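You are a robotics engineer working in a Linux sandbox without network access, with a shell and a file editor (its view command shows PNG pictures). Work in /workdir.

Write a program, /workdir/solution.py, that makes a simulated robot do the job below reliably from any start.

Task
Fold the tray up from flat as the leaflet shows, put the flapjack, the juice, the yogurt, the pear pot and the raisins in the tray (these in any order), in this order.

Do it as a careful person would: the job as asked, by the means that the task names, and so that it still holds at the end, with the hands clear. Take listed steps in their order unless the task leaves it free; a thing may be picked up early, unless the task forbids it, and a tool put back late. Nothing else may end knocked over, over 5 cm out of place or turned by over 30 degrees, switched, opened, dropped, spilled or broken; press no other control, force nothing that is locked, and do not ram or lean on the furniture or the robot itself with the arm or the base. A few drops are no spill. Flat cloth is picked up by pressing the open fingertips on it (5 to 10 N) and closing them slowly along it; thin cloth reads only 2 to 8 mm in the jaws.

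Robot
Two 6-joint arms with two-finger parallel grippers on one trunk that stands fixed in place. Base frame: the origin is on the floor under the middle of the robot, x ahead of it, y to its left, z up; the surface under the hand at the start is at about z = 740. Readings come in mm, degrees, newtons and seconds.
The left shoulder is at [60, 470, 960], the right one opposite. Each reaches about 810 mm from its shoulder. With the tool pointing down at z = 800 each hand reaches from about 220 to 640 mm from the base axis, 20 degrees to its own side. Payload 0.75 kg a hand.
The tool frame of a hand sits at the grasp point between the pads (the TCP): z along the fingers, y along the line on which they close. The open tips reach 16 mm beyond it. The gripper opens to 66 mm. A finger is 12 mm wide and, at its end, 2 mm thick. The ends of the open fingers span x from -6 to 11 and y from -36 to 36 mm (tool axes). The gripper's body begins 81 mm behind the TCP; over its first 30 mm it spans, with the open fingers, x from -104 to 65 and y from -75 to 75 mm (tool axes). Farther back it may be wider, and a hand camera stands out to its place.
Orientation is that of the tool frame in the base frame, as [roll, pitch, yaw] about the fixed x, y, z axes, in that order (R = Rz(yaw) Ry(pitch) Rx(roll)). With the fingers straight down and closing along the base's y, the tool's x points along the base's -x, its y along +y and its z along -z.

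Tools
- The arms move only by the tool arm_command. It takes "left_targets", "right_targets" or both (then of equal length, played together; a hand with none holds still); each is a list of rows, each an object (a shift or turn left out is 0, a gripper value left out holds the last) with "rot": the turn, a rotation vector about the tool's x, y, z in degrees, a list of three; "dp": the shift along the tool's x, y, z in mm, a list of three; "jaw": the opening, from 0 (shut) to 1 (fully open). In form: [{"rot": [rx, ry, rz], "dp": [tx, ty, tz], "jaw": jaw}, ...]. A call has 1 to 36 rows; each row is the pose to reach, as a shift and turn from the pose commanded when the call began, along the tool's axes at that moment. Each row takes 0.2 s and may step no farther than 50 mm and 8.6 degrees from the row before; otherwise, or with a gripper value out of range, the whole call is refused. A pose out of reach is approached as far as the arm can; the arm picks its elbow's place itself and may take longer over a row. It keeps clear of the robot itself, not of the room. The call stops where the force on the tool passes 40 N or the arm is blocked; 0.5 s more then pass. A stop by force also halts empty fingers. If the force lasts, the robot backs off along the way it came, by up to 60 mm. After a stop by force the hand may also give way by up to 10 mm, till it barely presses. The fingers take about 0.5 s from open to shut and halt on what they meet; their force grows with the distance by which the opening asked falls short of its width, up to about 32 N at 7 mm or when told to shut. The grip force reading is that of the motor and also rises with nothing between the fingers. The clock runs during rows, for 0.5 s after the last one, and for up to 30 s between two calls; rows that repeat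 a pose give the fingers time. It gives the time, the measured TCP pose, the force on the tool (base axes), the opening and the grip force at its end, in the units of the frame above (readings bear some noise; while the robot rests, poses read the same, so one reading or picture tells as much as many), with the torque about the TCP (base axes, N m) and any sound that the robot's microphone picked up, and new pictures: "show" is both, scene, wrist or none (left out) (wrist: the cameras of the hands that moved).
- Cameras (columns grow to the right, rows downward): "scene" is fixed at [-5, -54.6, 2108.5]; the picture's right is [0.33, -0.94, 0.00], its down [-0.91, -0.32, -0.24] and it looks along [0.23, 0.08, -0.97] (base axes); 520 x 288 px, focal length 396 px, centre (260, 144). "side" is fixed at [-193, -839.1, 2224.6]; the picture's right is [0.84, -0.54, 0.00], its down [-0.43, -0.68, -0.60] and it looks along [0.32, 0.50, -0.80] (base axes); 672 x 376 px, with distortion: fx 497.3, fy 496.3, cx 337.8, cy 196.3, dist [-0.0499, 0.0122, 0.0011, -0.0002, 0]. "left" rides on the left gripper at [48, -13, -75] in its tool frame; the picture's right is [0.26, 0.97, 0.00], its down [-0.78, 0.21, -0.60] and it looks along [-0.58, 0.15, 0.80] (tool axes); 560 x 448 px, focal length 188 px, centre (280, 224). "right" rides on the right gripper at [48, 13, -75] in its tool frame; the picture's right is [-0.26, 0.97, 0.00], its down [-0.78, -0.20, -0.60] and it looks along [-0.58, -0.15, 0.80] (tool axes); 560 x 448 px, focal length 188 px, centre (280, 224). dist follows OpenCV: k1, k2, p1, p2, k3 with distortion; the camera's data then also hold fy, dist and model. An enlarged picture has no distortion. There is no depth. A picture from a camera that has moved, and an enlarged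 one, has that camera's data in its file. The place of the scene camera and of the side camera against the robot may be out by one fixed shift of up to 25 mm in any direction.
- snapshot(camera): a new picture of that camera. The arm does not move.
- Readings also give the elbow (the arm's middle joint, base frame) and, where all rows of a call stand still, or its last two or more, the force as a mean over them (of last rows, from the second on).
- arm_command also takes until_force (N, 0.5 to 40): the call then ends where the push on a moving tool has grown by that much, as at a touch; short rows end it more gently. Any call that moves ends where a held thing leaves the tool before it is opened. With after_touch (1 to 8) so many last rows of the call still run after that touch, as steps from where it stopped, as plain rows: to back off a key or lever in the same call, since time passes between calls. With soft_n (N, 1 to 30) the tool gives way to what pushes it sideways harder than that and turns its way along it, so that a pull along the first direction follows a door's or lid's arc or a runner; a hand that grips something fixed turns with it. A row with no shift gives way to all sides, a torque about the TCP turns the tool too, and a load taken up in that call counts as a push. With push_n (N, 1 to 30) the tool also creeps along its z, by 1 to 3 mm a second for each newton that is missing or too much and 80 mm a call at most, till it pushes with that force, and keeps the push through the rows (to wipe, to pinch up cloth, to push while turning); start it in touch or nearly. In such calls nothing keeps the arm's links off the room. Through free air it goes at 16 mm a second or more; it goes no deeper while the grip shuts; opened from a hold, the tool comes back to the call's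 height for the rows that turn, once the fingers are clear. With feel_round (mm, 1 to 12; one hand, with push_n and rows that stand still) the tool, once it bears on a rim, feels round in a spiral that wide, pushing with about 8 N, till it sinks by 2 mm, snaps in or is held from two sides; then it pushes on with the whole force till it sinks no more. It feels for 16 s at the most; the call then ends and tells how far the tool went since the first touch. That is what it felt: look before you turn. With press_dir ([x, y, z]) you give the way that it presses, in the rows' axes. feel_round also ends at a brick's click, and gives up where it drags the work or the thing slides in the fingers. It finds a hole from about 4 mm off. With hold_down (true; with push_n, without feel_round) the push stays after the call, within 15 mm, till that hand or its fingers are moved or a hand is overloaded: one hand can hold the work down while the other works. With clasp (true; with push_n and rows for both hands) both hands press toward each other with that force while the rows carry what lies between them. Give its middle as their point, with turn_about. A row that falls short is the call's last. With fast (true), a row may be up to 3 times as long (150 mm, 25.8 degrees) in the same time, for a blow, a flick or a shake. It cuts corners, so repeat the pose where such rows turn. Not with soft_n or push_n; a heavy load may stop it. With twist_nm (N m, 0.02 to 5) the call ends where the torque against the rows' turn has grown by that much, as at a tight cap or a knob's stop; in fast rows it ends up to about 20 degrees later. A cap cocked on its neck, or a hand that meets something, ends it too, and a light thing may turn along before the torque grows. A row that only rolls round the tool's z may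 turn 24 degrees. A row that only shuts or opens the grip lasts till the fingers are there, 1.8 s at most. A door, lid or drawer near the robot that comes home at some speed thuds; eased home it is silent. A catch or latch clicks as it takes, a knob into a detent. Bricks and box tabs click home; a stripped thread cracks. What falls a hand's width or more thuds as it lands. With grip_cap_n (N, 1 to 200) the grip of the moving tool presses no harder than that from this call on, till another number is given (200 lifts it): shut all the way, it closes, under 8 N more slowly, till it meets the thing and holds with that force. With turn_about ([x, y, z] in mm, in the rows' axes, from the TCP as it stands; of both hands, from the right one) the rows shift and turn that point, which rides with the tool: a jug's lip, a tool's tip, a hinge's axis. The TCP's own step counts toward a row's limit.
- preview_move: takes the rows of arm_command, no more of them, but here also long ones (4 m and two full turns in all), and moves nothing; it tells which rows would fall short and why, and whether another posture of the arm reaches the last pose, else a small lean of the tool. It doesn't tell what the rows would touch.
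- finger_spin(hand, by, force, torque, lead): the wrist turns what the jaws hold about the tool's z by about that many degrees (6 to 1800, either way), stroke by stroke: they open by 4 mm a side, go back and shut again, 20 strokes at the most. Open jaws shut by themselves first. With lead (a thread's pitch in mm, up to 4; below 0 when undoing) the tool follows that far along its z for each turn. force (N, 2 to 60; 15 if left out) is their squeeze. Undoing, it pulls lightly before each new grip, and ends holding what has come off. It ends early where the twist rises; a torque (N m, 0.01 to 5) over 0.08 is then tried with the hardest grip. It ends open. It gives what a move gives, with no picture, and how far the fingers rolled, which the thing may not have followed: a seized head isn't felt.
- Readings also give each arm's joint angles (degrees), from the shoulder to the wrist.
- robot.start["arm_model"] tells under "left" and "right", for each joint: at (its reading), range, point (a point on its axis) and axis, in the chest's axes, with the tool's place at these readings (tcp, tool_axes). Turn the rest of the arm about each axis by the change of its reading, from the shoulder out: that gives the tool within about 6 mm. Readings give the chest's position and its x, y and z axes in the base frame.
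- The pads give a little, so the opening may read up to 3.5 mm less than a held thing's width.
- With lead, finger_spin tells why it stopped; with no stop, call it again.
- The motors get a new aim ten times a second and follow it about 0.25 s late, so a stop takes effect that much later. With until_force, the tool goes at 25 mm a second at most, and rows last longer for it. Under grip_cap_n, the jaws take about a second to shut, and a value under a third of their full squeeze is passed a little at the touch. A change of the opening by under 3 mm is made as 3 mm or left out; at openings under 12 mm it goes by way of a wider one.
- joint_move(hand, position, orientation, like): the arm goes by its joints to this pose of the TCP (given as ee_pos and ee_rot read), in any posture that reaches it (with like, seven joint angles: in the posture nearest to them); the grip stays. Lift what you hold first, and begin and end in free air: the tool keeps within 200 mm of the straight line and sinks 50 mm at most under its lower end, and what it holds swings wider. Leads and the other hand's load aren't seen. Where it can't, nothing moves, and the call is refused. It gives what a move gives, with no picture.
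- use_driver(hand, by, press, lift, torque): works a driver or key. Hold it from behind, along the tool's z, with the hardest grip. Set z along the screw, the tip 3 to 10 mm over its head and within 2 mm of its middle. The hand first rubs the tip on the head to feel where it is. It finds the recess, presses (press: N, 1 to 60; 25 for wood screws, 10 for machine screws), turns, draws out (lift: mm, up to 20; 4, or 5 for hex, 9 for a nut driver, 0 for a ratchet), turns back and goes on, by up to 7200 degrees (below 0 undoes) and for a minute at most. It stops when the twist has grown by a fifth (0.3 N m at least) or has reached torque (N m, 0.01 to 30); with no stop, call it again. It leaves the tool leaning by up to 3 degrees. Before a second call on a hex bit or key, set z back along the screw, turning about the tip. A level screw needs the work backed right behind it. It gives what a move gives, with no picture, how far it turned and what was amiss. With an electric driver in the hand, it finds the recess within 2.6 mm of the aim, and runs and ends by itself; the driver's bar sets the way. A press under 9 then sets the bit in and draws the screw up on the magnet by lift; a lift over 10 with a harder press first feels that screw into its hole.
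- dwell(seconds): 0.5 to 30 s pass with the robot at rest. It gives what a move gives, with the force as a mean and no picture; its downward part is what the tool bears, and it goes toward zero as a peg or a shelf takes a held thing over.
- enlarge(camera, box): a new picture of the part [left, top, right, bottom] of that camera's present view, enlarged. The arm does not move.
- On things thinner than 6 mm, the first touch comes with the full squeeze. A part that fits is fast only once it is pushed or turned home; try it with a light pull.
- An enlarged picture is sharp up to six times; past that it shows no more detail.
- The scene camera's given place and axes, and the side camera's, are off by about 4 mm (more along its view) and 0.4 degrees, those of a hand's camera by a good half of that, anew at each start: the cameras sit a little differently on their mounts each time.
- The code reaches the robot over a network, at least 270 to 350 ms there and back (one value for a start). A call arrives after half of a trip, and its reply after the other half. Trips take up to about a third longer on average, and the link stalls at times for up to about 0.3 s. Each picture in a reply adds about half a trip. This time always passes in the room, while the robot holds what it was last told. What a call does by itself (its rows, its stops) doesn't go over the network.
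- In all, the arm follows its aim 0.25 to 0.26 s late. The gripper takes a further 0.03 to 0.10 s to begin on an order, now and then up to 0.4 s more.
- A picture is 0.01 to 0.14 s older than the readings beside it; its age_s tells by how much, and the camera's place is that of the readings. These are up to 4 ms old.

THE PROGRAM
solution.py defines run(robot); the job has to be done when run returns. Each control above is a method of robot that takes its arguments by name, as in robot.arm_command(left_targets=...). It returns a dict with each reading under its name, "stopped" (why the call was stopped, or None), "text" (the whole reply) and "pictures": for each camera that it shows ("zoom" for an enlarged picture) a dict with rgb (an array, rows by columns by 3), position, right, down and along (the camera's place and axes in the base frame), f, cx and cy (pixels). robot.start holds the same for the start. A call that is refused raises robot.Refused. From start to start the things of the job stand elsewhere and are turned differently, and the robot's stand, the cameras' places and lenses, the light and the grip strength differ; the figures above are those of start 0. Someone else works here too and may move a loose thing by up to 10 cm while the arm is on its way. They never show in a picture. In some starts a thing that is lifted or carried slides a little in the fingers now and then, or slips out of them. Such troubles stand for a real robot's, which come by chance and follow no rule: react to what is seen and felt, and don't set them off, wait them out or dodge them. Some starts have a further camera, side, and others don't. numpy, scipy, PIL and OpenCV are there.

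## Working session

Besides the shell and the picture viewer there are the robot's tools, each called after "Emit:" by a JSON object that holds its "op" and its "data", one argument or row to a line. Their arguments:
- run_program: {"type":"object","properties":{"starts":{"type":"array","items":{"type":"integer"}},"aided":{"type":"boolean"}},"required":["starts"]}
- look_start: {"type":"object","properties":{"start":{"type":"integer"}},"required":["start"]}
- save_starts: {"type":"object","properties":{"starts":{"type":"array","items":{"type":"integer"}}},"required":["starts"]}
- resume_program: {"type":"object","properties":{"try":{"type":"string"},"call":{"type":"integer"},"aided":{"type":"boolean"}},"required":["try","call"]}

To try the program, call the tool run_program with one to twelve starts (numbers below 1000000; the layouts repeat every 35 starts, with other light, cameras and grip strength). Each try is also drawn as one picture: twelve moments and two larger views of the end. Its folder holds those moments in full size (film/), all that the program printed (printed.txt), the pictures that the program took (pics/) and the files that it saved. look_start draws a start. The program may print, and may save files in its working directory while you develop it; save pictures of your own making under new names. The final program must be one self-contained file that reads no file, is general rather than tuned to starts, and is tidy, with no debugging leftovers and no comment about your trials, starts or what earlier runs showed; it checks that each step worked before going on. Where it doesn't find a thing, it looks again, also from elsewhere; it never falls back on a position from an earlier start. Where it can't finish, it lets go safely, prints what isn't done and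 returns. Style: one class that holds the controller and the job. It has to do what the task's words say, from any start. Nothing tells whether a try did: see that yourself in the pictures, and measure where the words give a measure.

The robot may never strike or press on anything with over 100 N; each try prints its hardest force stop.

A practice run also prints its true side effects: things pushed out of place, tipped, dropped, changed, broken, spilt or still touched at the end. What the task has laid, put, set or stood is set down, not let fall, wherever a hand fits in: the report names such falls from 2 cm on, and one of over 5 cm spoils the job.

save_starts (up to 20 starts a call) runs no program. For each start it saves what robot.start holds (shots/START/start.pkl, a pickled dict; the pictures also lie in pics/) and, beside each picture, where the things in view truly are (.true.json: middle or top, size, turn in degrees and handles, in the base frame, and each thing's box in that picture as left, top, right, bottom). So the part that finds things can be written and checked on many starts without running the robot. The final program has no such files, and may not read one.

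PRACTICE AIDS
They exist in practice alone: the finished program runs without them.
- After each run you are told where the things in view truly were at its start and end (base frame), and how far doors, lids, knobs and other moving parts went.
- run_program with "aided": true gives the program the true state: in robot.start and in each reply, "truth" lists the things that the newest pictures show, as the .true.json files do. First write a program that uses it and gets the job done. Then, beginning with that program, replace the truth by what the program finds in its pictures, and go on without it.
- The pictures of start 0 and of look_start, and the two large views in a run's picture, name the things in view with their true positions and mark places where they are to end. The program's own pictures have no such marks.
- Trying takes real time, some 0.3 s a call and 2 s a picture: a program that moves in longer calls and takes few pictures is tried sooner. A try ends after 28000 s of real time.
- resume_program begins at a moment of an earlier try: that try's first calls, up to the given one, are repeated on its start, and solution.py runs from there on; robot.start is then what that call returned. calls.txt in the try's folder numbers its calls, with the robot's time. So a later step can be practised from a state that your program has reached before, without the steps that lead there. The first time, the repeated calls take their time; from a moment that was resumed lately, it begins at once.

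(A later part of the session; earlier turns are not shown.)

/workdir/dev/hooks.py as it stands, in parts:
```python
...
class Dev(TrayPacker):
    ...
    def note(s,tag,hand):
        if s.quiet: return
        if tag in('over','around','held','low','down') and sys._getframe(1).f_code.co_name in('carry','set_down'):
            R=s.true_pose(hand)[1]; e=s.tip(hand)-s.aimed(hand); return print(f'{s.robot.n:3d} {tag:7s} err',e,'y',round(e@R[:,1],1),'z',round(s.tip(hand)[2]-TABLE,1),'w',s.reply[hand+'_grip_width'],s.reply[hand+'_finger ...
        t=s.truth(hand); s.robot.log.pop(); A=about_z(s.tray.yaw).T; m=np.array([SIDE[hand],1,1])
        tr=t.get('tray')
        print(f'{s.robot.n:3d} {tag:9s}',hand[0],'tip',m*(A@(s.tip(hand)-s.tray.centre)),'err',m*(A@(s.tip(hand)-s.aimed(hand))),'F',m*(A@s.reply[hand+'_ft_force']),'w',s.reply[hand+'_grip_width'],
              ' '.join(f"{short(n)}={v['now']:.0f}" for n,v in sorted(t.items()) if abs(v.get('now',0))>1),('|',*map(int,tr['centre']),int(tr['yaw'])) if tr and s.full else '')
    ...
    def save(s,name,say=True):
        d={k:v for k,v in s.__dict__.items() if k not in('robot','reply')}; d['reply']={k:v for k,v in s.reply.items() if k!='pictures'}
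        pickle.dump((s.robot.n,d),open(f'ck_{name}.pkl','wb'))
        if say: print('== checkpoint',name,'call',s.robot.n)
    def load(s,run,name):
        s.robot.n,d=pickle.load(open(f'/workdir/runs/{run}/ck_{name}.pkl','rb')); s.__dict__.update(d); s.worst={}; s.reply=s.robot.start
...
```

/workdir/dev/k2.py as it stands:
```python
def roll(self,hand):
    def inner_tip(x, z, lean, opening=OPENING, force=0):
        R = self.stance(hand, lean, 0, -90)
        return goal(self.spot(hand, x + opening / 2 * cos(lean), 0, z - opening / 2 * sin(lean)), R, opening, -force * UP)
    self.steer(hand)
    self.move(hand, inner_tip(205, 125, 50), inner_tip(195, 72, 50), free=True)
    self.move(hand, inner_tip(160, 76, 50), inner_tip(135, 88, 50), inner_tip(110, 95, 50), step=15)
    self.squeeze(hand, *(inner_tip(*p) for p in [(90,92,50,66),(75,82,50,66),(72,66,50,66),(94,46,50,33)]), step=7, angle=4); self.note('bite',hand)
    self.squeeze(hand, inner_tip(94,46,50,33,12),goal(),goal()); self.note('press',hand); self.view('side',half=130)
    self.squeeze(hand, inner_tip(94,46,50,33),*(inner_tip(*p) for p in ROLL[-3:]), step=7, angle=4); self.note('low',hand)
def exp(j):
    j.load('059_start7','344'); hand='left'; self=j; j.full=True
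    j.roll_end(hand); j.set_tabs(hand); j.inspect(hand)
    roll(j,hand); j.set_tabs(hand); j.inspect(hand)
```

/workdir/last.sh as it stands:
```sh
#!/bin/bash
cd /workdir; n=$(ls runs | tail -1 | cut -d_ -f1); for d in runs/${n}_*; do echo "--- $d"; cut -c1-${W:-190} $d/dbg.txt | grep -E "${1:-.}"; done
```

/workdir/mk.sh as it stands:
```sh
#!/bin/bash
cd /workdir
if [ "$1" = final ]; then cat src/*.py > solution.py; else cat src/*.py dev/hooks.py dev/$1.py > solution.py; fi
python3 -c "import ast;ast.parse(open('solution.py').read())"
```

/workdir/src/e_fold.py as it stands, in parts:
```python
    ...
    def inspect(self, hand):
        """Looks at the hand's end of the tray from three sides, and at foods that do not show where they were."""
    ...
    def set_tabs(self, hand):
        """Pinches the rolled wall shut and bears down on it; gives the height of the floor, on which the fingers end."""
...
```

```bash
cd /workdir && cat src/d_look.py src/g_job.py
```

```text
    # ---------------------------------------------------------------- looking

    def look(self, camera):
        """A new view: the camera's place and what each pixel shows, the hand's own fingers left out."""
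        picture = self.robot.snapshot(camera=camera)["pictures"][camera]
        masks = colours(picture["rgb"], self.chroma[camera])
        view = SimpleNamespace(**vars(camera_of(picture)), camera=camera, masks=masks, open=np.ones_like(masks["table"]))
        if camera not in SIDE:
            return view
        arm = self.arms[camera]
        own = moved_camera(view, arm.mount, arm.mount_axes)
        fingers = fill(view.open.shape, [project(own, finger(side, arm.jaw)) for side in (1, -1)])
        fingers[int(view.centre[1] + 0.65 * view.f):] = 1
        view.open -= cv2.dilate(fingers, np.ones((17, 17), np.uint8))
        view.masks = {name: mask * view.open for name, mask in masks.items()}
        view.card = np.flatnonzero(cv2.erode(view.masks["tray"], disc(3)))
        view.shades = chroma_and_light(picture["rgb"])[1].flat[view.card].astype(float)
        R = view.axes @ arm.mount_axes.T
        joints = inverse(camera, view.position - R @ arm.mount, R)
        view.joints = self.read_joints(camera) if joints is None else joints
        return self.corrected(view, arm.offsets, arm.mount_error)

    def corrected(self, view, offsets, mount_error):
        arm = self.arms[view.camera]
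        p, R = forward(view.camera, view.joints + offsets)
        return moved_camera(view, p + R @ (arm.mount + mount_error[:3]), R @ turn(mount_error[3:]) @ arm.mount_axes)

    def viewpoints(self, hand, target, distances):
        """Safe, reachable poses (tip, orientation, joints, lean) that put the target in clear view."""
        arm, body, found = self.arms[hand], hand_points(hand, OPENING)[::3], []
        for lean, R in orientations((15, 30, 45)):
            for away in distances:
                p = target - R @ (arm.mount + away * SIGHT)
                q, points = self.solve(hand, p, R, margin=10), p + body @ R.T
                if (q is not None and q[4] > 15 and points[:, 2].min() > TABLE + SAFE_HEIGHT
                        and 150 < points[:, 0].min() and points[:, 0].max() < 620):
                    found.append(SimpleNamespace(tip=p + R @ TIPS, R=R, joints=q, lean=lean))
        return found

    def look_at(self, hand, target, distance, variant=0):
        """Takes a steep view of the target from a handy pose; each variant is from another side."""
        poses = self.viewpoints(hand, target, (distance, distance + 60))
        if not poses:
            raise Setback(f"the {hand} hand cannot look at {np.round(target)}")
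        now = self.read_joints(hand)
        poses.sort(key=lambda pose: pose.lean + 0.15 * np.abs(pose.joints - now).max() + 0.05 * pose.tip[2]
                   + 40 * min(variant, 1) * (pose.R[:, 0] @ self.true_pose(hand)[1][:, 0]))
        self.jump(hand, poses[0].tip, poses[0].R)
        return self.look(hand)

    def rest(self, hand):
        """Takes the open hand up and to its own side, out of the other's way."""
        self.rise(hand)
        self.jump(hand, rest_place(hand), axes(-UP, [-1, 0, 0]))

    def spot_blank(self):
        """The rough pose of the flat blank, from the fixed camera or else from a hand's."""
        middle = np.array([400.0, -50.0])
        for camera in ("scene", "right", "left"):
            view = self.look(camera) if camera == "scene" else self.look_at(camera, np.r_[middle, TABLE], 420)
            pose, score = search(view, "tray", tray_shape({}), middle, 330, range(-180, 0, 4), 6)
            if camera in SIDE:
                self.rest(camera)
            if score > 0.3:
                return pose
        raise Setback("the flat tray is not in sight")

    def varied_views(self, hand, target):
        """Views of the target from postures that differ as much as can be."""
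        poses = self.viewpoints(hand, target, (290, 360))
        joints = np.array([option.joints * [2, 2, 2, 1, 2, 0.7] for option in poses])
        chosen = [int(np.argmin([option.lean for option in poses]))]
        while len(chosen) < 8:
            chosen.append(int(np.linalg.norm(joints[:, None] - joints[chosen], axis=2).min(1).argmax()))
        views = []
        for i in sorted(chosen, key=lambda i: joints[i, 5]):
            self.jump(hand, poses[i].tip, poses[i].R)
            views.append(self.look(hand))
        self.rest(hand)
        return views

    def reconcile(self, views, pose):
        """Finds the joints' and cameras' errors and the blank's pose with which its views agree.

        Gives the share of the outline that then matches, for the worse hand.
        """
        blank = tray_shape({})

        def scene(x):
            parts, errors = placed(blank, *x[24:]), dict(zip(SIDE, x[:24].reshape(2, 2, 6)))
            return [(self.corrected(view, *errors[view.camera]), parts) for view in views]
        start = np.r_[np.zeros(24), pose]
        spread = np.r_[np.tile(np.repeat([0.5, 1, 0.8, 0.08], 3), 2), 50, 50, 10]
        rough = climb(lambda y: sum(agreement(view, "tray", parts) for view, parts in scene(y)),
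                      start, np.r_[np.tile(np.repeat([0, 2, 0, 0], 3), 2), 10, 10, 2])
        x, pairs, _ = fit("tray", scene, start, spread, (16, 8, 4, 3), rough)
        for hand, (offsets, mount_error) in zip(SIDE, x[:24].reshape(2, 2, 6)):
            arm = self.arms[hand]
            arm.offsets, arm.mount_error = offsets, mount_error
            self.resync(hand, arm.commanded)
        self.set_tray(x[24:])
        return min(np.mean([len(paired.share) / (paired.sought + 1) for view, paired in zip(views, pairs) if view.camera == hand])
                   for hand in SIDE)

    def calibrate(self):
        """Calibrates both arms on the flat blank, and gives the views taken of it."""
        for shift in (0, 40, -40):
            pose = self.spot_blank()
            target = np.array([max(pose[0], 330), pose[1] + shift, TABLE])
            views = [view for hand in SIDE for view in self.varied_views(hand, target)]
            if self.reconcile(views, pose) > 0.45:
                return [self.corrected(view, self.arms[view.camera].offsets, self.arms[view.camera].mount_error) for view in views]
        raise Setback("the hands' views of the flat tray do not agree")

    def set_tray(self, pose):
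        self.tray.centre, self.tray.yaw = np.r_[pose[:2], TABLE], wrap(pose[2] + 90, 180) - 90

    def tray_pose(self):
        return np.r_[self.tray.centre[:2], self.tray.yaw]

    def tray_parts(self):
        return placed(tray_shape(self.tray.folds), *self.tray_pose())

    def from_tray(self, point):
        return (point - self.tray.centre) @ about_z(self.tray.yaw)

    def in_tray(self, point):
        return bool(np.all(np.abs(self.from_tray(point)[:2]) < (105, 75)))

    def follow_tray(self, view):
        """Measures the folded tray's pose anew, and moves what it holds with it; tells whether it was seen."""
        shape, old = tray_shape(self.tray.folds), self.tray_pose()
        starts = [old, search(view, "tray", shape, old[:2], 130, old[2] + np.arange(-45, 46, 5), 5)[0]]
        fits = [fit("tray", lambda x: [(view, placed(shape, *x))], start, np.array([10, 10, 3]), (14, 8, 4, 3)) for start in starts]
        stays, strays = (agreement(view, "tray", placed(shape, *pose)) for pose, _, _ in fits)
        pose, pairs, quality = fits[int(strays > 1.03 * stays)]
        print("FOLLOW", view.camera, old, [(x[0], round(x[2], 2), len(x[1][0].share)) for x in fits], round(stays), round(strays))
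        if quality < 0.35 or len(pairs[0].share) < 40:
            return False
        held = [(food, self.from_tray(food.position)) for food in self.foods.values() if self.in_tray(food.position)]
        self.tray.centre, self.tray.yaw = np.r_[pose[:2], TABLE], pose[2]
        for food, slot in held:
            food.position, food.R = self.spot("right", *slot), about_z(pose[2] - old[2]) @ food.R
        return True

    def map_table(self, views):
        """Notes where the table is bare, and how far back it is open along each line of y."""
        cells = np.dstack([*np.meshgrid(np.arange(0, 900, 5), np.arange(-800, 800, 5)), np.full((320, 180), TABLE)])
        seen = sum((sample(view.masks["table"], project(view, cells)) > 0.7) * ((cells - view.position) @ view.axes[:, 2] > 50)
                   for view in views)
        bare = cv2.morphologyEx(np.uint8(seen > 0), cv2.MORPH_OPEN, disc(3))
        room = 5 * cv2.distanceTransform(bare, cv2.DIST_L2, 5)
        self.bare = cells[::4, ::4][room[::4, ::4] > 50]
        self.back = np.c_[np.maximum((cells[..., 0] * bare).max(1), 520), cells[:, 0, 1]][::2]

    def recognise(self, name, views):
        """Takes the food's pose from the best sighting in these views; tells whether there was a good one."""
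        found = [seen for view in views for seen in sightings(view, name, self.tray_parts()) if seen.score > 0.65]
        if found:
            self.foods[name] = max(found, key=lambda seen: seen.score - seen.range / 3000 + 0.08 * upright(seen))
        return bool(found)

    def survey(self, names, views=(), least=0):
        """Looks over the table, from at least so many places, until these foods are found."""
        missing = [name for name in names if not self.recognise(name, views)]
        views = list(views)
        stations = [(hand, np.array([x, -y * SIDE[hand], TABLE]), variant) for variant in (0, 1)
                    for pair in (((430, 300), (430, 540)), ((280, 400), (280, 120)), ((560, 330), (520, 60)))
                    for hand in SIDE for x, y in pair]
        for i, (hand, target, variant) in enumerate(stations):
            if i >= least and not missing:
                break
            self.use(hand)
            views.append(self.look_at(hand, target, 340, variant))
            missing = [name for name in missing if not self.recognise(name, views[-1:])]
        for name in missing:
            self.foods.pop(name, None)
        return views

    def use(self, hand):
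        """Gets one hand up into free air and sends the other to rest."""
        self.rise(hand)
        if np.linalg.norm(self.tip(OTHER[hand]) - rest_place(OTHER[hand])) > 40:
            self.rest(OTHER[hand])

    # ---------------------------------------------------------------- the job

    def working_pose(self):
        """Where both hands can work on the tray, between the robot's base plate and the leaflet."""
        leaflet = self.back[np.abs(self.back[:, 1] + 45) < 230, 0].min()
        return np.array([np.clip(leaflet - 172, 380, 398), -45, -90])

    def work_room(self, pose):
        return [block(*corners, np.r_[pose[:2], TABLE], about_z(pose[2])) for corners in WORK_ROOM]

    def find_blank(self, hand):
        """Measures the flat blank's pose anew."""
        blank = tray_shape({})
        for variant in (0, 1, 1):
            view = self.look_at(hand, self.tray.centre, 330, variant)
            rough, _ = search(view, "tray", blank, self.tray.centre[:2], 160, self.tray.yaw + np.arange(-60, 61, 3), 5)
            pose, _, quality = fit("tray", lambda x: [(view, placed(blank, *x))], rough, np.array([20, 20, 5]), (14, 8, 4, 3))
            if quality > 0.5:
                return self.set_tray(pose)
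        raise Setback("the flat tray is not where it was")

    def blank_moves(self, pose):
        """Ways to bring the blank nearer to the pose: a cost, the hand, the poses passed, the fingertips' place and force.

        It is turned by pushing the edge of an end flap, and then, or if need be before, slid by pressing on its floor.
        """
        now = self.tray_pose()
        off, moves = pose - now, []
        for hand, e in SIDE.items():
            if abs(off[2]) > 4:
                pivot = np.array([-80.0 * e, 0, 0])
                poses = [now + (about_z(now[2]) - about_z(now[2] + a)) @ pivot + a * UP for a in np.linspace(-3 * np.sign(off[2]), off[2], 8)]
                moves.append((0, hand, poses, [207 * e, -77 * e * np.sign(off[2]), 0], 9))
            if abs(off[0]) > 7 or abs(off[1]) > 15:
                moves += [(500, hand, np.linspace(now, np.r_[pose[:2], now[2]], 8), [x * e, 0, 3], 14) for x in (20, 70)]
        return moves

    def place_blank(self):
        """Brings the blank to the working pose, moving foods out of its way and out of the working room."""
        pose = self.working_pose()
        for _ in range(10):
            self.clear_room(self.work_room(pose))
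            moves, options = self.blank_moves(pose), []
            if not moves:
                return
            for (cost, hand, poses, contact, force), (lean, R) in product(moves, orientations((15, 28, 38))):
                way = [placed([np.array(contact)], *on_way)[0] for on_way in poses]
                cost += max(self.strain(hand, tip - R @ TIPS, R, 0, [block(*PLATE)], 20) for tip in (way[0], way[-1]))
                if cost < np.inf:
                    cost += 0.5 * lean + 80 * digging(hand, way[-1], R, way[-1] - way[0]) + 0.1 * np.linalg.norm((poses[-1] - pose)[:2])
                    options.append((cost, hand, poses, way, R, force))
            if not options:
                break
            _, hand, poses, way, R, force = min(options, key=lambda option: option[0])
            print("DRAG", hand, way[0], way[-1], R[:, 2], digging(hand, way[-1], R, way[-1] - way[0]))
            swept = [block((-x, -y, 0), (x, y, 200), np.r_[on_way[:2], TABLE], about_z(on_way[2]))
                     for on_way in poses for x, y in ((195, 140), (240, 90))]
            self.clear_room(self.work_room(pose) + swept + [block((-90, -90, 0), (90, 90, 200), tip, radius=90) for tip in way])
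            with self.attempt():
                self.drag(hand, way, R, force)
                self.set_tray(poses[-1])
            self.use(hand)
            self.find_blank(hand)
        raise Setback("the flat tray cannot be brought between the hands")

    def drag(self, hand, way, R, force):
        """Presses the shut fingertips down at the start of the way and draws them along it."""
        self.use(hand)
        self.jump(hand, self.above(hand, way[0], R), R)
        self.move(hand, goal(way[0] + 70 * UP, R, 3), goal(way[0] + 12 * UP), free=True)
        self.move(hand, goal(way[0]), goal(push=-force * UP), step=3)
        self.move(hand, *(goal(b, push=force * (0.5 * unit(b - a) - UP)) for a, b in zip(way, way[1:])), step=10)
        self.note("dragged", hand)

    def check_tray(self):
        """Looks into the tray from above; a food counts as packed if it shows upright in its place there."""
        self.use("right")
        inside = {name for name, food in self.foods.items() if self.in_tray(food.position) and upright(food)}
        self.packed, found = set(), False
        for variant in (0, 1, 1):
            view = self.look_at("right", self.tray.centre, 340, variant)
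            found = self.follow_tray(view) or found
            self.packed |= {name for name in inside if shows(view, name, self.foods[name])}
            if found and self.packed == inside:
                return
        if not found:
            raise Setback("the folded tray is not in sight")

    def pack(self, name):
        """Puts one food in the tray, first standing it up on the table if it has fallen over."""
        self.locate(name)
        if not upright(self.foods[name]):
            self.carry(name, self.table_spots(name, self.work_room(self.tray_pose())))
        self.carry(name, self.tray_spots(name))
        self.packed.add(name)

    def pack_foods(self):
        """Packs the foods, the lowest first, so that the fingers never have to pass a taller one."""
        self.check_tray()
        for _ in range(3):
            for name, again in product(FOODS, range(4)):
                with self.attempt():
                    if again and name not in self.packed:
                        self.check_tray()
                    if name not in self.packed:
                        self.pack(name)
            self.check_tray()
            if len(self.packed) == len(FOODS):
                return

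    def prepare(self):
        for hand in SIDE:
            self.rest(hand)
        self.map_table(self.survey(FOODS, self.calibrate(), least=4))

    def run(self):
        """Does the job, takes the hands clear and names whatever is left undone."""
        with self.attempt():
            self.prepare()
            self.place_blank()
            self.fold_tray()
            self.pack_foods()
        for hand in SIDE:
            with self.attempt():
                self.rest(hand)
        undone = [f"putting the {name} in the tray" for name in FOODS if name not in self.packed]
        if len(self.tray.locked) < 2:
            undone.insert(0, "folding the tray up")
        if undone:
            print(f"Not done: {', '.join(undone)}. The last trouble: {self.trouble}.")


def run(robot):
    TrayPacker(robot).run()
```

```bash
cd /workdir && cat src/f_foods.py; cat dev/all.py
```

```text
    # ---------------------------------------------------------------- handling the foods

    def obstacles(self, held):
        blocks = [block(*PLATE)]
        for name, food in self.foods.items():
            if name != held:
                half = np.array(FOODS[name].size) / 2
                blocks.append(block(-half, half, food.position, food.R, half[0] if FOODS[name].profile else 0))
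        if self.tray.folds:
            blocks += [block(*wall, self.tray.centre, about_z(self.tray.yaw)) for wall in WALLS]
        return blocks

    def clearance(self, points, blocks):
        """The least distance of the points from the blocks and from the leaflet, which leans back."""
        ahead = points[:, 0] - tan(LEAFLET_LEAN) * (points[:, 2] - TABLE)
        far = ahead > self.back[:, 0].min() - 30
        gaps = np.hypot(np.maximum(self.back[:, 0] - ahead[far, None], 0) * cos(LEAFLET_LEAN), self.back[:, 1] - points[far, 1:2])
        return min(distance(points, blocks), gaps.min(initial=30) - 5)

    def strain(self, hand, p, R, opening, blocks, margin):
        """What speaks against this pose of the hand, as a cost; infinite if it is unusable."""
        q = self.solve(hand, p, R, margin=5)
        if q is None or q[4] < 12 or q[2] < 25 or self.solve(hand, p + 70 * UP, R) is None:
            return np.inf
        body, (read_p, read_R) = hand_points(hand, opening), forward(hand, q)
        points = p + body @ R.T
        gap = min(self.clearance(points, blocks), distance(read_p + body @ read_R.T, [block(*PLATE)]) - 7)
        if gap < 2.5 or points[body[:, 2] < -60, 2].min() < TABLE + 20:
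            return np.inf
        return 4 * max(margin - gap, 0) + 0.5 * max(55 - q[2], 0) + 0.5 * max(15 - np.abs(q[:, None] - RANGE).min(), 0)

    def pick_pose(self, name, grasp):
        """The TCP pose of a grasp on the food as it lies now, the fingertips just clear of the ground."""
        food = self.foods[name]
        R, p = food.R @ grasp.R, food.position + food.R @ grasp.place
        lowest = (p + finger(1, OPENING)[::3] @ R.T)[:, 2].min()
        return p + max(self.ground(food.position) + 3 - lowest, 0) * UP, R

    def ground(self, point):
        """The height of the table, or of the tray's floor, under the point."""
        return TABLE + 2.8 * self.in_tray(point)

    def grasps(self, name):
        """The best grasp, in the food's own frame, for each hand, lean and width."""
        kind, food, blocks, best = FOODS[name], self.foods[name], self.obstacles(name), {}
        height = min(kind.grip - kind.size[2] / 2, np.inf if upright(food) else 8)
        for hand, heading, lean in product(SIDE, range(0, 360, 15 if kind.profile else 90), range(-50, 51, 10)):
            width = kind.size[heading % 180 == 0]
            tool = about_z(heading) @ axes(-UP, [-1, 0, 0]) @ about_y(lean)
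            for slack, back, aside, surcharge in HOLDS[:2] if kind.profile else HOLDS:
                grasp = SimpleNamespace(hand=hand, width=width, opening=min(width + slack, OPENING), kind=(name, hand, lean, width),
                                        R=tool, place=about_z(heading) @ [aside, 0, height] - back * tool[:, 2])
                p, R = self.pick_pose(name, grasp)
                grasp.cost = (surcharge + 0.5 * abs(lean) + 0.8 * (width - kind.size[1]) + 0.03 * abs(p[1] + 470 * SIDE[hand])
                              + 15 * self.tried[grasp.kind])
                rival = best.get(grasp.kind, (np.inf,))[0]
                if grasp.cost < rival and width < OPENING - 8 and R[2, 2] < -cos(55) and abs(R[2, 1]) < 0.1:
                    grasp.cost += self.strain(hand, p, R, grasp.opening, blocks, 16)
                    if grasp.cost < rival:
                        best[grasp.kind] = grasp.cost, grasp
        return [grasp for _, grasp in best.values()]

    def route(self, name, grasp, middle, spin):
        """TCP poses that take the held food level from its place to `middle`, upright and turned by `spin`."""
        food, (p, R) = self.foods[name], self.pick_pose(name, grasp)
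        righting = np.cross(food.R[:, 2], UP)
        righting = righting / (np.linalg.norm(righting) + 1e-9) * np.degrees(np.arccos(np.clip(food.R[2, 2], -1, 1)))
        steps = max(np.linalg.norm(middle - food.position) / 25, abs(spin) / 15, np.linalg.norm(righting) / 15)
        poses = []
        for u in np.linspace(0, 1, int(steps) + 2):
            turned = about_z(u * spin) @ turn(u * righting)
            poses.append((food.position + u * (middle - food.position) + turned @ (p - food.position), turned @ R))
        return poses

    def least_lifts(self, name, grasp, poses, blocks):
        """How high each pose has to be for the hand and a sagging food to pass clear; None if they cannot."""
        food, (p, R) = self.foods[name], poses[0]
        points = food.position + food_points(name) @ food.R.T
        load = np.vstack([hand_points(grasp.hand, grasp.width), (points - p) @ R, (points - 12 * UP - p) @ R])
        lift, lifts = 25, []
        for p, R in poses:
            margin = min(14, 2 + 0.3 * np.linalg.norm(p - poses[0][0]), 2 + 0.3 * np.linalg.norm(p - poses[-1][0]))
            points = p + load @ R.T
            while lift < 140 and (points[:, 2].min() + lift < TABLE + 10 or self.clearance(points + lift * UP, blocks) < margin):
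                lift += 10
            lifts.append(lift)
        lifts = lifts[1:] + lifts[-1:]
        joints = [self.solve(grasp.hand, p + lift * UP, R, margin=4) for (p, R), lift in zip(poses, lifts)]
        usable = lift < 140 and all(q is not None and q[4] > 8 for q in joints) and np.abs(np.diff(joints, axis=0)).max() < 40
        return lifts if usable else None

    def plan(self, name, spots):
        """The cheapest way to take the food to one of the spots, each a cost, a place and the allowed yaws."""
        kind, food, blocks = FOODS[name], self.foods[name], self.obstacles(name)
        options, best = [], SimpleNamespace(cost=np.inf)
        for grasp in self.grasps(name):
            upright = self.route(name, grasp, food.position, 0)[-1]
            yaw = bearing((upright[1] @ grasp.R.T)[:, 0])
            for cost, place, yaws in spots:
                spins = np.arange(-270, 271, 15) if kind.profile or not yaws else \
                    [wrap(wanted - yaw, 180) + half for wanted in yaws for half in (-180, 0, 180)]
                options += [(grasp.cost + cost + 0.05 * abs(spin), grasp, upright, place, spin) for spin in spins]
        for cost, grasp, (p, R), place, spin in sorted(options, key=lambda option: option[0])[:12000]:
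            if cost >= best.cost:
                break
            middle = np.r_[place[:2], self.ground(place) + kind.size[2] / 2]
            p, R = middle + about_z(spin) @ (p - food.position), about_z(spin) @ R
            cost += self.strain(grasp.hand, p, R, min(grasp.width + 10, OPENING), blocks, 10)
            if cost < best.cost:
                gap = distance(middle + food_points(name) @ (R @ grasp.R.T).T, blocks)
                cost += 4 * max(10 - gap, 0) if gap > 3 else np.inf
            if cost < best.cost:
                lifts = self.least_lifts(name, grasp, self.route(name, grasp, middle, spin), blocks)
                cost += 0.12 * max(lifts[-1] - (85 if self.in_tray(middle) else 25), 0) if lifts else np.inf
            if cost < best.cost:
                best = SimpleNamespace(cost=cost, grasp=grasp, middle=middle, spin=spin, lifts=lifts)
        if best.cost == np.inf:
            raise Setback(f"there is no safe way to move the {name}")
        return best

    def locate(self, name):
        """Makes sure that the food has a known place."""
        if name not in self.foods:
            self.survey([name])
        if name not in self.foods:
            raise Setback(f"the {name} is not in sight")

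    def still_there(self, name, hand):
        """Looks at the food again and tells whether it is where the plan has it."""
        before, view = self.foods[name], self.look(hand)
        if not self.recognise(name, [view]) and not shows(view, name, before, 0.6):
            del self.foods[name]
            self.rise(hand)
            self.recognise(name, [self.look_at(hand, np.r_[before.position[:2], TABLE], 320)])
            self.locate(name)
            return False
        now = self.foods[name]
        if FOODS[name].profile and now.R[:, 2] @ before.R[:, 2] > 0.999:
            now.R = before.R
        elif not FOODS[name].profile and np.trace(now.R @ before.R.T) < 1:
            now.R = about_z(180) @ now.R
        return np.linalg.norm(now.position - before.position) < 10 and np.linalg.norm(turn_vector(now.R @ before.R.T)) < 8

    def approach(self, name, spots):
        """Brings a hand just above the food, following it if it has been moved; gives the plan."""
        for _ in range(5):
            plan = self.plan(name, spots)
            hand, food = plan.grasp.hand, self.foods[name]
            self.tried[plan.grasp.kind] += 1
            p, R = self.pick_pose(name, plan.grasp)
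            near = np.r_[(p + R @ TIPS)[:2], (food.position + food_points(name) @ food.R.T)[:, 2].max() + 22]
            high = self.above(hand, near + R[:, 2] / R[2, 2] * (TABLE + SAFE_HEIGHT - near[2]), R)
            self.use(hand)
            self.jump(hand, high, R)
            if self.still_there(name, hand):
                self.move(hand, goal(high, R, plan.grasp.opening), goal(near), free=True)
                if self.still_there(name, hand):
                    return plan
            print("MOVED", name, food.position, self.foods[name].position)
        raise Setback(f"the {name} does not stay in one place")

    def above(self, hand, tip, R):
        """The place at a safe height over the tip, drawn toward the shoulder if the arm is too short there."""
        inward = unit(np.r_[60 - tip[0], -470 * SIDE[hand] - tip[1], 0])
        places = [np.r_[tip[:2], TABLE + SAFE_HEIGHT] + back * inward for back in range(0, 100, 10)]
        return next((place for place in places if self.solve(hand, place - R @ TIPS, R) is not None), places[0])

    def rise(self, hand):
        """Lets go of what the hand holds, takes it straight up to a safe height and opens it."""
        self.steer(hand)
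        tip, R, width = self.aimed(hand), self.arms[hand].aim[1], self.reply[hand + "_grip_width"]
        if width > self.arms[hand].jaw + 4:
            self.grip(hand, min(width + 25, OPENING))
        if tip[2] < TABLE + SAFE_HEIGHT - 15:
            self.move(hand, goal(push=np.zeros(3)), goal(tip + min(60, TABLE + SAFE_HEIGHT - tip[2]) * UP), goal(self.above(hand, tip, R)))
        if self.arms[hand].jaw < OPENING:
            self.grip(hand, OPENING)

    def carry(self, name, spots):
        """Picks the food up and sets it down upright on one of the spots, or puts it back if the tray has been moved."""
        plan = self.approach(name, spots)
        grasp, hand, food = plan.grasp, plan.grasp.hand, self.foods[name]
        tips = [(p + R @ TIPS, R) for p, R in self.route(name, grasp, plan.middle, plan.spin)]
        way = [goal(tip + lift * UP, R) for (tip, R), lift in zip(tips, plan.lifts)]
        (pick, R), (place, turned) = tips[0], tips[-1]
        self.note_plan(name, plan)
        try:
            self.move(hand, goal(np.r_[pick[:2], self.aimed(hand)[2] - 14], R, grasp.opening), free=True, step=10)
            self.move(hand, goal(pick), step=12)
            width = self.grip(hand, 0, FOODS[name].squeeze)
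            if not grasp.width - 10 < width < grasp.width + 4:
                raise Setback(f"the fingers close to {width:.0f} mm on the {name}")
            self.note("held", hand)
            sunk = (pick[2] - self.tip(hand)[2]) * UP
            self.move(hand, goal(pick + 10 * UP), *way, free=True, step=20)
            middle = plan.middle
            if self.tray.locked and self.in_tray(middle):
                slot = self.from_tray(middle)
                self.follow_tray(self.look(hand))
                middle = self.spot("right", *slot)
            if np.linalg.norm(middle - plan.middle) > 12:
                self.move(hand, *way[::-1], free=True, step=20)
                self.set_down(hand, pick - sunk)
                raise Setback("the tray has been moved")
            self.set_down(hand, place - sunk + middle - plan.middle)
            food.position, food.R = middle, turned @ grasp.R.T
        finally:
            self.grip(hand, min(grasp.width + 10, OPENING))
            self.rise(hand)
        view = self.look(hand)
        self.recognise(name, [view])
        self.note_food(name, hand)
        if not shows(view, name, food) or not upright(self.foods[name]):
            raise Setback(f"the {name} does not stand where it was put")
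        self.tried.clear()

    def set_down(self, hand, tip):
        self.move(hand, goal(np.r_[tip[:2], self.aimed(hand)[2] - 5]), goal(tip + 12 * UP), step=15)
        self.note("low", hand)
        self.move(hand, goal(tip - 1.5 * UP), step=4)
        self.note("down", hand)

    def in_the_way(self, name, position, room):
        half = np.array(FOODS[name].size) / 2
        return distance(np.array([[*position[:2], TABLE + 2 * half[2]], [*position[:2], TABLE]]), room) - np.hypot(*half[:2]) < 10

    def table_spots(self, name, room):
        """Bare places outside the room, those near the food and far from the others first."""
        others, here = self.obstacles(name), self.foods[name].position
        spots = [(0.04 * np.linalg.norm(place - here) + 0.3 * max(100 - distance(place[None], others), 0), place, None)
                 for place in self.bare if place[0] < 540 and not self.in_the_way(name, place, room)]
        return sorted(spots, key=lambda spot: spot[0])[:60:2]

    def tray_spots(self, name):
        """Places in the tray: the middle for the flapjack, else a corner, best on the food's side and in front if it is tall."""
        slots, yaws = ([(0, 0)], [90]) if name == "flapjack" else (product((-55, 55), (-31, 31)), [0, 90])
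        tall, side = FOODS[name].size[2] > 80, self.from_tray(self.foods[name].position)[0]
        return [(0.5 * np.hypot(dx, dy) + 30 * (x * side < 0) + 20 * (tall == (y > 0)), self.spot("right", x + dx, y + dy, 0),
                 [self.tray.yaw + yaw for yaw in yaws]) for x, y in slots for dx, dy in product((-6, 0, 6), repeat=2)]

    def clear_room(self, room):
        """Moves every food that stands in these blocks to a bare place nearby, the tallest first."""
        for name in 5 * list(FOODS)[::-1]:
            if name in self.foods and self.in_the_way(name, self.foods[name].position, room):
                with self.attempt():
                    self.carry(name, self.table_spots(name, room))
def exp(j): j.run(); print('END',j.packed,j.trouble,j.reply['t'])
```

```bash
cd /workdir && ls runs | tail -12; ls runs/059_start7 | head -40; tail -60 runs/059_start7/dbg.txt | cut -c1-200
```

```text
055_start30
055_start32
056_start13
057_start13
058_start13
059_start18
059_start30
059_start32
059_start7
060_start7
061_start7
062_start7
calls.txt
ck_137.pkl
ck_150.pkl
ck_163.pkl
ck_177.pkl
ck_195.pkl
ck_207.pkl
ck_220.pkl
ck_234.pkl
ck_252.pkl
ck_264.pkl
ck_276.pkl
ck_288.pkl
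ck_300.pkl
ck_312.pkl
ck_325.pkl
ck_344.pkl
ck_363.pkl
ck_369.pkl
ck_388.pkl
ck_394.pkl
ck_413.pkl
ck_419.pkl
ck_438.pkl
ck_444.pkl
ck_465.pkl
ck_471.pkl
ck_490.pkl
ck_496.pkl
ck_517.pkl
ck_523.pkl
ck_542.pkl
ck_548.pkl
ck_56.pkl
ck_567.pkl
ck_573.pkl
ck_72.pkl
ck_slid.pkl
ck_survey.pkl
dbg.txt
373 low       l tip [102.3   1.4  11.8] err [-0.7  1.4  0.8] F [ 6.5 -4.3  2.5] w 28.8 bw=84 fw=83 lbe=78 lfe=78 rbe=90 rfe=90 riw=108 row=89 rwt=48 
375 pinched   l tip [111.1   1.3   8.1] err [ 1.3  1.3 -3.9] F [-7.2  7.4 -0.3] w 8.0 bw=84 fw=84 lbe=78 lfe=78 rbe=90 rfe=90 riw=122 row=90 rwt=58 
377 down      l tip [111.3   1.5   7.7] err [ 0.2  0.2 -0.4] F [-3.6  1.4 26.1] w 8.0 bw=84 fw=84 lbe=78 lfe=78 rbe=90 rfe=90 riw=119 row=90 rwt=60 
379 floor     l tip [111.3  -0.1   3.4] err [ 1.5 -0.1 -0.6] F [ 4.2 -0.8 25.3] w 9.0 bw=84 fw=84 lbe=78 lfe=78 rbe=90 rfe=90 riw=119 row=90 rwt=60 
INSPECT left 388 [397.8 -38.9 -89.1] 0.75 [85 84 84 84 50 36 69] [404.0, -33.0] 91.0 [84 83 84 83 ? ? ?] t 824.5
INSPECT left 394 [397.8 -39.  -89.1] 0.76 [86 80 84 84 50 36 69] [404.0, -33.0] 91.0 [84 83 84 83 ? ? ?] t 837.2
STEP lock_end ('left',)
398 low       l tip [101.4  -0.9   9.5] err [-1.6 -0.9 -1.5] F [ 5.1 -4.6  1.7] w 30.4 bw=84 fw=83 lbe=78 lfe=78 rbe=90 rfe=90 riw=107 row=89 rwt=47 
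400 pinched   l tip [110.9  -0.6   4.7] err [ 1.1 -0.6 -7.3] F [-3.2  2.6  0.8] w 8.0 bw=84 fw=84 lbe=78 lfe=78 rbe=90 rfe=90 riw=122 row=90 rwt=57 
402 down      l tip [111.1  -0.4   4.3] err [ 0.2  0.3 -0.4] F [-5.3  4.3 31. ] w 8.0 bw=84 fw=84 lbe=78 lfe=78 rbe=90 rfe=90 riw=119 row=90 rwt=61 
404 floor     l tip [110.8  -0.6   3.3] err [ 1.  -0.6 -0.7] F [ 7.6 -6.8 15.9] w 9.0 bw=84 fw=84 lbe=78 lfe=78 rbe=90 rfe=90 riw=118 row=90 rwt=61 
INSPECT left 413 [398.1 -39.3 -89.1] 0.76 [85 84 84 84 50 35 70] [404.0, -33.0] 91.0 [84 83 84 83 ? ? ?] t 875.3
INSPECT left 419 [397.5 -39.2 -89.2] 0.75 [85 77 84 84 50 36 68] [404.0, -33.0] 91.0 [84 83 84 83 ? ? ?] t 888.2
STEP lock_end ('left',)
423 low       l tip [102.4  -1.1   9.7] err [-0.6 -1.1 -1.3] F [ 4.1 -4.7  1.8] w 30.4 bw=84 fw=83 lbe=78 lfe=78 rbe=90 rfe=89 riw=108 row=89 rwt=48 
425 pinched   l tip [110.4   0.6   7.5] err [ 0.6  0.6 -4.5] F [-5.5  5.9 -1. ] w 8.0 bw=84 fw=84 lbe=78 lfe=78 rbe=90 rfe=90 riw=122 row=90 rwt=58 
427 down      l tip [110.5   0.8   7.2] err [ 0.1  0.2 -0.3] F [-6.8  5.7 26.5] w 8.0 bw=84 fw=84 lbe=78 lfe=78 rbe=90 rfe=90 riw=119 row=90 rwt=60 
429 floor     l tip [110.5   0.3   3.4] err [ 0.7  0.3 -0.6] F [ 3.1 -1.2 23. ] w 9.0 bw=84 fw=84 lbe=78 lfe=78 rbe=90 rfe=90 riw=119 row=90 rwt=61 
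INSPECT left 438 [397.9 -39.5 -89.4] 0.76 [85 78 84 84 51 35 71] [404.0, -34.0] 91.0 [84 83 84 83 ? ? ?] t 925.8
INSPECT left 444 [398.2 -40.1 -89.3] 0.75 [85 84 84 84 50 35 71] [404.0, -34.0] 91.0 [84 83 84 83 ? ? ?] t 938.8
STEP lock_end ('left',)
448 low       l tip [101.6  -0.9   9.6] err [-1.4 -0.9 -1.4] F [ 3.5 -2.8  1.1] w 30.1 bw=84 fw=83 lbe=78 lfe=78 rbe=90 rfe=89 riw=106 row=89 rwt=48 
   !! 449 stopped in row 4 (left hand): the held thing left the tool; the commanded pose is now the measured one
452 pinched   l tip [110.2  -0.9  12.2] err [ 0.4 -0.9  0.2] F [  7.2  -7.  -10. ] w 8.3 bw=84 fw=84 lbe=78 lfe=78 rbe=90 rfe=90 riw=121 row=90 rwt=59 
454 down      l tip [112.1  -6.2   3.7] err [ 1.9 -5.4 -8.5] F [-1.4 -1.7 16.1] w 8.0 bw=84 fw=84 lbe=78 lfe=78 rbe=90 rfe=90 riw=120 row=90 rwt=60 
456 floor     l tip [111.9  -6.    3.3] err [ 2.1 -6.  -0.7] F [ 8.9 -9.6 20.8] w 8.6 bw=84 fw=84 lbe=78 lfe=78 rbe=90 rfe=90 riw=119 row=90 rwt=60 
INSPECT left 465 [394.8 -39.8 -88.9] 0.73 [85 79 84 84 51 35 70] [401.0, -34.0] 92.0 [84 83 84 83 ? ? ?] t 981.0
INSPECT left 471 [395.2 -39.9 -88.8] 0.78 [85 79 84 84 50 35 70] [401.0, -34.0] 92.0 [84 83 84 83 ? ? ?] t 993.6
STEP lock_end ('left',)
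475 low       l tip [102.2  -3.7   8.6] err [-0.8 -3.7 -2.4] F [ 3.6 -5.   2.4] w 30.7 bw=84 fw=83 lbe=78 lfe=78 rbe=90 rfe=89 riw=108 row=89 rwt=47 
477 pinched   l tip [109.2  -1.7   6.8] err [-0.6 -1.7 -5.2] F [-10.2   8.1  -0.5] w 8.0 bw=84 fw=84 lbe=78 lfe=78 rbe=90 rfe=90 riw=122 row=90 rwt=58 
479 down      l tip [109.4  -1.5   6.4] err [ 0.2  0.2 -0.4] F [-5.5  5.4 27.7] w 8.0 bw=84 fw=84 lbe=78 lfe=78 rbe=90 rfe=90 riw=119 row=90 rwt=60 
481 floor     l tip [109.2  -2.6   3.3] err [-0.6 -2.6 -0.7] F [ 5.2 -6.3 26. ] w 9.0 bw=84 fw=84 lbe=78 lfe=78 rbe=90 rfe=90 riw=119 row=90 rwt=61 
INSPECT left 490 [395.5 -42.  -89.1] 0.8 [85 78 84 84 50 35 71] [402.0, -36.0] 91.0 [84 83 84 83 ? ? ?] t 1031.5
INSPECT left 496 [395.6 -42.1 -89.1] 0.77 [85 84 84 84 50 35 70] [402.0, -36.0] 91.0 [84 83 84 83 ? ? ?] t 1044.0
STEP lock_end ('left',)
500 low       l tip [102.   -2.7   9.2] err [-1.  -2.7 -1.8] F [ 4.6 -4.9  2.5] w 30.1 bw=84 fw=84 lbe=78 lfe=77 rbe=89 rfe=89 riw=108 row=88 rwt=47 
   !! 501 stopped in row 4 (left hand): the held thing left the tool; the commanded pose is now the measured one
504 pinched   l tip [110.   -3.2   8.5] err [ 0.2 -3.2 -3.5] F [ -5.1   3.  -11. ] w 8.0 bw=84 fw=84 lbe=78 lfe=77 rbe=90 rfe=90 riw=121 row=90 rwt=59 
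506 down      l tip [110.4  -7.8   3.7] err [ 0.4 -4.6 -4.8] F [-7.7  5.  23.7] w 8.0 bw=84 fw=84 lbe=78 lfe=77 rbe=90 rfe=90 riw=120 row=90 rwt=60 
508 floor     l tip [110.2  -7.7   3.5] err [ 0.4 -7.7 -0.5] F [ 5.4 -8.2 20.4] w 8.6 bw=84 fw=84 lbe=78 lfe=77 rbe=90 rfe=90 riw=119 row=90 rwt=60 
INSPECT left 517 [391.8 -43.9 -88.3] 0.76 [85 79 84 78 50 35 71] [398.0, -37.0] 92.0 [84 83 84 83 ? ? ?] t 1085.4
INSPECT left 523 [392.  -43.9 -88.2] 0.79 [85 78 84 84 50 36 70] [398.0, -37.0] 92.0 [84 83 84 83 ? ? ?] t 1097.7
STEP lock_end ('left',)
527 low       l tip [102.3  -1.7   8.8] err [-0.7 -1.7 -2.2] F [ 4.3 -4.   2.4] w 30.1 bw=84 fw=83 lbe=78 lfe=77 rbe=90 rfe=90 riw=109 row=89 rwt=48 
529 pinched   l tip [108.4  -1.    6.8] err [-1.4 -1.  -5.2] F [-12.9   7.2  -3.2] w 8.0 bw=84 fw=84 lbe=78 lfe=77 rbe=90 rfe=90 riw=122 row=90 rwt=58 
531 down      l tip [108.6  -0.7   6.4] err [ 0.2  0.2 -0.4] F [-7.9  7.7 29.8] w 8.0 bw=84 fw=84 lbe=78 lfe=77 rbe=90 rfe=90 riw=119 row=90 rwt=60 
533 floor     l tip [109.   -2.3   3.5] err [-0.8 -2.3 -0.5] F [-13.5   8.3   9.9] w 9.0 bw=84 fw=84 lbe=78 lfe=77 rbe=90 rfe=90 riw=118 row=90 rwt=61 
INSPECT left 542 [392.4 -46.7 -88.5] 0.77 [85 79 84 84 50 36 72] [399.0, -40.0] 92.0 [84 83 84 83 ? ? ?] t 1135.7
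INSPECT left 548 [392.3 -46.7 -88.4] 0.78 [85 79 84 84 50 36 71] [399.0, -40.0] 92.0 [84 83 84 83 ? ? ?] t 1148.3
STEP lock_end ('left',)
552 low       l tip [102.   -2.4  11.9] err [-1.  -2.4  0.9] F [ 4.4 -4.5  2.2] w 30.1 bw=84 fw=83 lbe=78 lfe=77 rbe=90 rfe=89 riw=107 row=89 rwt=48 
554 pinched   l tip [109.3  -1.    6.9] err [-0.5 -1.  -5.1] F [-11.5   6.3  -0.3] w 8.0 bw=84 fw=84 lbe=78 lfe=77 rbe=90 rfe=90 riw=122 row=90 rwt=58 
556 down      l tip [109.5  -0.8   6.6] err [ 0.2  0.1 -0.3] F [-4.9  5.6 22.2] w 8.0 bw=84 fw=84 lbe=78 lfe=77 rbe=90 rfe=90 riw=120 row=90 rwt=60 
558 floor     l tip [109.7  -1.3   5.2] err [-0.1 -1.3  1.2] F [-1.4  0.5  8.6] w 9.0 bw=84 fw=84 lbe=78 lfe=77 rbe=90 rfe=90 riw=119 row=90 rwt=60 
INSPECT left 567 [393.4 -48.6 -88.7] 0.8 [85 84 84 84 50 35 70] [400.0, -42.0] 92.0 [84 83 84 83 ? ? ?] t 1186.1
INSPECT left 573 [393.3 -48.6 -88.7] 0.78 [85 79 84 84 50 36 71] [400.0, -42.0] 92.0 [84 83 84 83 ? ? 73] t 1198.7
SETBACK a fold does not succeed (lock end, left hand)
Not done: folding the tray up, putting the flapjack in the tray, putting the pear pot in the tray, putting the raisins in the tray, putting the yogurt in the tray, putting the juice in the tray. The l
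END set() a fold does not succeed (lock end, left hand) 1211.6
```

View /workdir/start0/pics/000_side.png

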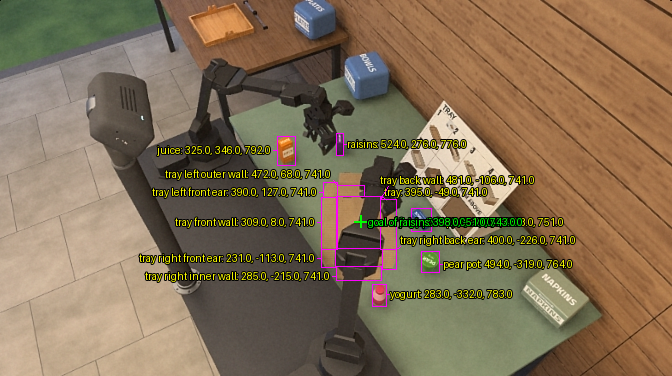

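```bash
cd /workdir && python3 - <<'E'
s=open('dev/k2.py').read()
s=s[:s.index('def exp')]+'''def exp(j):
    j.load('059_start7','369'); hand='left'; self=j; j.full=True
    roll(j,hand); j.set_tabs(hand); j.inspect(hand)
'''
s=s.replace("inner_tip(110, 95, 50), step=15)","inner_tip(110, 95, 50), step=15); self.note('appr',hand)")
open('dev/k3.py','w').write(s)
E
./mk.sh k3
```

```text
(no output)
```

Emit:
{"op": "resume_program", "data": {
  "try": "059_start7",
  "call": 369,
  "aided": true
}}

```text
start 7: the program ran to its end; ended at 832 s after 28 calls; force stops 0; side effects: togo is still touched; picture: runs/063_start7/film.png
truly, at the start (base frame, mm): tray middle [423.0, -91.0, 741.0], turned 72.0 degrees; flapjack middle [472.0, -526.0, 751.0], turned -112.0 degrees; tray inside top [419.0, -90.0, 743.0], turned 72.0 degrees; juice middle [259.0, 2.0, 792.0], turned 63.0 degrees; yogurt middle [494.0, -342.0, 783.0], turned 45.0 degrees; pear pot middle [297.0, -388.0, 764.0], turned -168.0 degrees; raisins middle [246.0, 323.0, 776.0], turned 156.0 degrees; tray left inner wall middle [362.0, -281.0, 741.0], turned to 0.0 degrees (shut 90.0, open 0.0); tray left wall top middle [371.0, -253.0, 741.0], turned to 0.0 degrees (shut 90.0, open 0.0); tray back wall middle [324.0, -60.0, 741.0], turned to 0.0 degrees (shut 90.0, open 0.0); tray left front ear middle [476.0, -260.0, 741.0], turned to 0.0 degrees (shut 90.0, open 0.0); tray left outer wall middle [380.0, -225.0, 741.0], turned to 0.0 degrees (shut 90.0, open 0.0); tray right back ear middle [370.0, 77.0, 741.0], turned to 0.0 degrees (shut 90.0, open 0.0); tray right outer wall middle [465.0, 42.0, 741.0], turned to 0.0 degrees (shut 90.0, open 0.0); tray left back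 ear middle [282.0, -198.0, 741.0], turned to 0.0 degrees (shut 90.0, open 0.0); tray right wall top middle [474.0, 70.0, 741.0], turned to 0.0 degrees (shut 90.0, open 0.0)
truly, at the end (base frame, mm): tray middle [403.0, -36.0, 741.0], turned 91.0 degrees; flapjack middle [472.0, -526.0, 751.0], turned -112.0 degrees; tray inside top [399.0, -36.0, 743.0], turned 91.0 degrees; juice middle [359.0, 383.0, 792.0], turned 63.0 degrees; yogurt middle [339.0, -516.0, 783.0], turned 46.0 degrees; pear pot middle [297.0, -388.0, 764.0], turned -168.0 degrees; raisins middle [246.0, 323.0, 776.0], turned 156.0 degrees; tray front wall middle [482.0, -34.0, 768.0], turned to 84.0 degrees (shut 90.0, open 0.0); tray back wall middle [324.0, -38.0, 768.0], turned to 84.0 degrees (shut 90.0, open 0.0); tray left front ear middle [452.0, -152.0, 770.0], turned to 77.5 degrees (shut 90.0, open 0.0); tray left back ear middle [360.0, -154.0, 770.0], turned to 78.2 degrees (shut 90.0, open 0.0); tray left outer wall middle [406.0, -176.0, 742.0], turned to 0.4 degrees (shut 90.0, open 0.0); tray left wall top middle [407.0, -206.0, 742.0], turned to 0.2 degrees (shut 90.0, open 0.0); tray right front ear middle [445.0, 79.0, 770.0], turned to 82.9 degrees (shut 90.0, open 0.0); tray left inner wall middle [408.0, -235.0, 742.0], turned to -0.0 degrees (shut 90.0, open 0.0); tray right back ear middle [355.0, 77.0, 770.0], turned to 82.9 degrees (shut 90.0, open 0.0)
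truly, parts that move: tray left inner wall turns from 90 (shut) to 0 (open) degrees: 0 at the start, 0 to 0 on the way, -0 at the end; tray left wall top turns from 90 (shut) to 0 (open) degrees: 0 at the start, 0 to 0.2 on the way, 0.2 at the end; tray back wall turns from 90 (shut) to 0 (open) degrees: 0 at the start, 0 to 84 on the way, 84 at the end; tray left front ear turns from 90 (shut) to 0 (open) degrees: 0 at the start, 0 to 77.7 on the way, 77.5 at the end; tray left outer wall turns from 90 (shut) to 0 (open) degrees: 0 at the start, 0 to 0.4 on the way, 0.4 at the end; tray right back ear turns from 90 (shut) to 0 (open) degrees: 0 at the start, 0 to 90 on the way, 82.9 at the end; tray right outer wall turns from 90 (shut) to 0 (open) degrees: 0 at the start, 0 to 90.5 on the way, 51.6 at the end; tray left back ear turns from 90 (shut) to 0 (open) degrees: 0 at the start, 0 to 78.4 on the way, 78.2 at the end
```

```bash
cd /workdir; ./last.sh; ls runs/063*/pics
```

```text
--- runs/063_start7
372 appr      l tip [131.7  -0.1  68.9] err [ 0.5 -0.1 -0.8] F [ 2.5 -3.6  2.8] w 65.9 bw=84 fw=84 lbe=78 lfe=78 rbe=83 rfe=83 riw=69 row=51 rwt=34 ('|', 404, -33, 741, 91)
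   !! 373 stopped in row 11 (left hand): the held thing left the tool; the commanded pose is now the measured one
376 bite      l tip [104.9   3.4  35.1] err [0.3 3.4 1.7] F [-1.8  4.5 -1.6] w 32.3 bw=84 fw=83 lbe=78 lfe=78 rbe=89 rfe=89 riw=89 row=86 rwt=45 ('|', 404, -35, 741, 91)
378 press     l tip [105.    2.9  31.8] err [ 0.4  2.9 -1.5] F [-7.1  6.5  8.7] w 33.6 bw=84 fw=83 lbe=78 lfe=78 rbe=89 rfe=89 riw=94 row=87 rwt=49 ('|', 404, -35, 741, 91)
382 low       l tip [99.   4.9 23.3] err [-4.   4.9 12.3] F [ 7.4 -3.9  3.3] w 28.8 bw=84 fw=84 lbe=78 lfe=78 rbe=89 rfe=89 riw=103 row=88 rwt=48 ('|', 404, -36, 741, 91)
384 pinched   l tip [106.7   5.3  18.9] err [-3.1  5.3  6.9] F [-8.5  7.6 -2.1] w 8.0 bw=84 fw=84 lbe=78 lfe=78 rbe=90 rfe=90 riw=122 row=90 rwt=58 ('|', 404, -37, 741, 91)
386 down      l tip [107.1   4.7  18.7] err [ 0.4 -0.6 -0.2] F [ 0.9 -1.9 16.3] w 8.0 bw=84 fw=84 lbe=78 lfe=78 rbe=90 rfe=90 riw=120 row=90 rwt=59 ('|', 404, -37, 741, 91)
388 floor     l tip [108.1   0.6   3.4] err [-1.7  0.6 -0.6] F [-9.6  8.4 12.1] w 9.0 bw=84 fw=84 lbe=78 lfe=78 rbe=90 rfe=90 riw=118 row=90 rwt=61 ('|', 404, -36, 741, 91)
INSPECT left 397 [396.4 -42.3 -89.1] 0.77 [85 84 84 84 50 34 70] [403.0, -36.0] 91.0 [84 83 84 83 ? ? ?] t 831.6
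422_left.json
422_left.png
425_left.json
425_left.png
429_left.json
429_left.png
431_left.json
431_left.png
432_side.json
432_side.png
433_zoom.json
433_zoom.png
435_left.json
435_left.png
437_left.json
437_left.png
439_left.json
439_left.png
441_left.json
441_left.png
447_left.json
447_left.png
449_left.json
449_left.png
451_left.json
451_left.png
```

```bash
cd /workdir && python3 - <<'E'
from PIL import Image
d='runs/063_start7/pics/'
ims=[Image.open(d+n).convert('RGB') for n in('433_zoom.png','425_left.png','431_left.png','437_left.png')]
W=Image.new('RGB',(1240,900))
for i,im in enumerate(ims): W.paste(im,((i%2)*680,(i//2)*450))
W.save('v/a.png')
E
```

```text
(no output)
```

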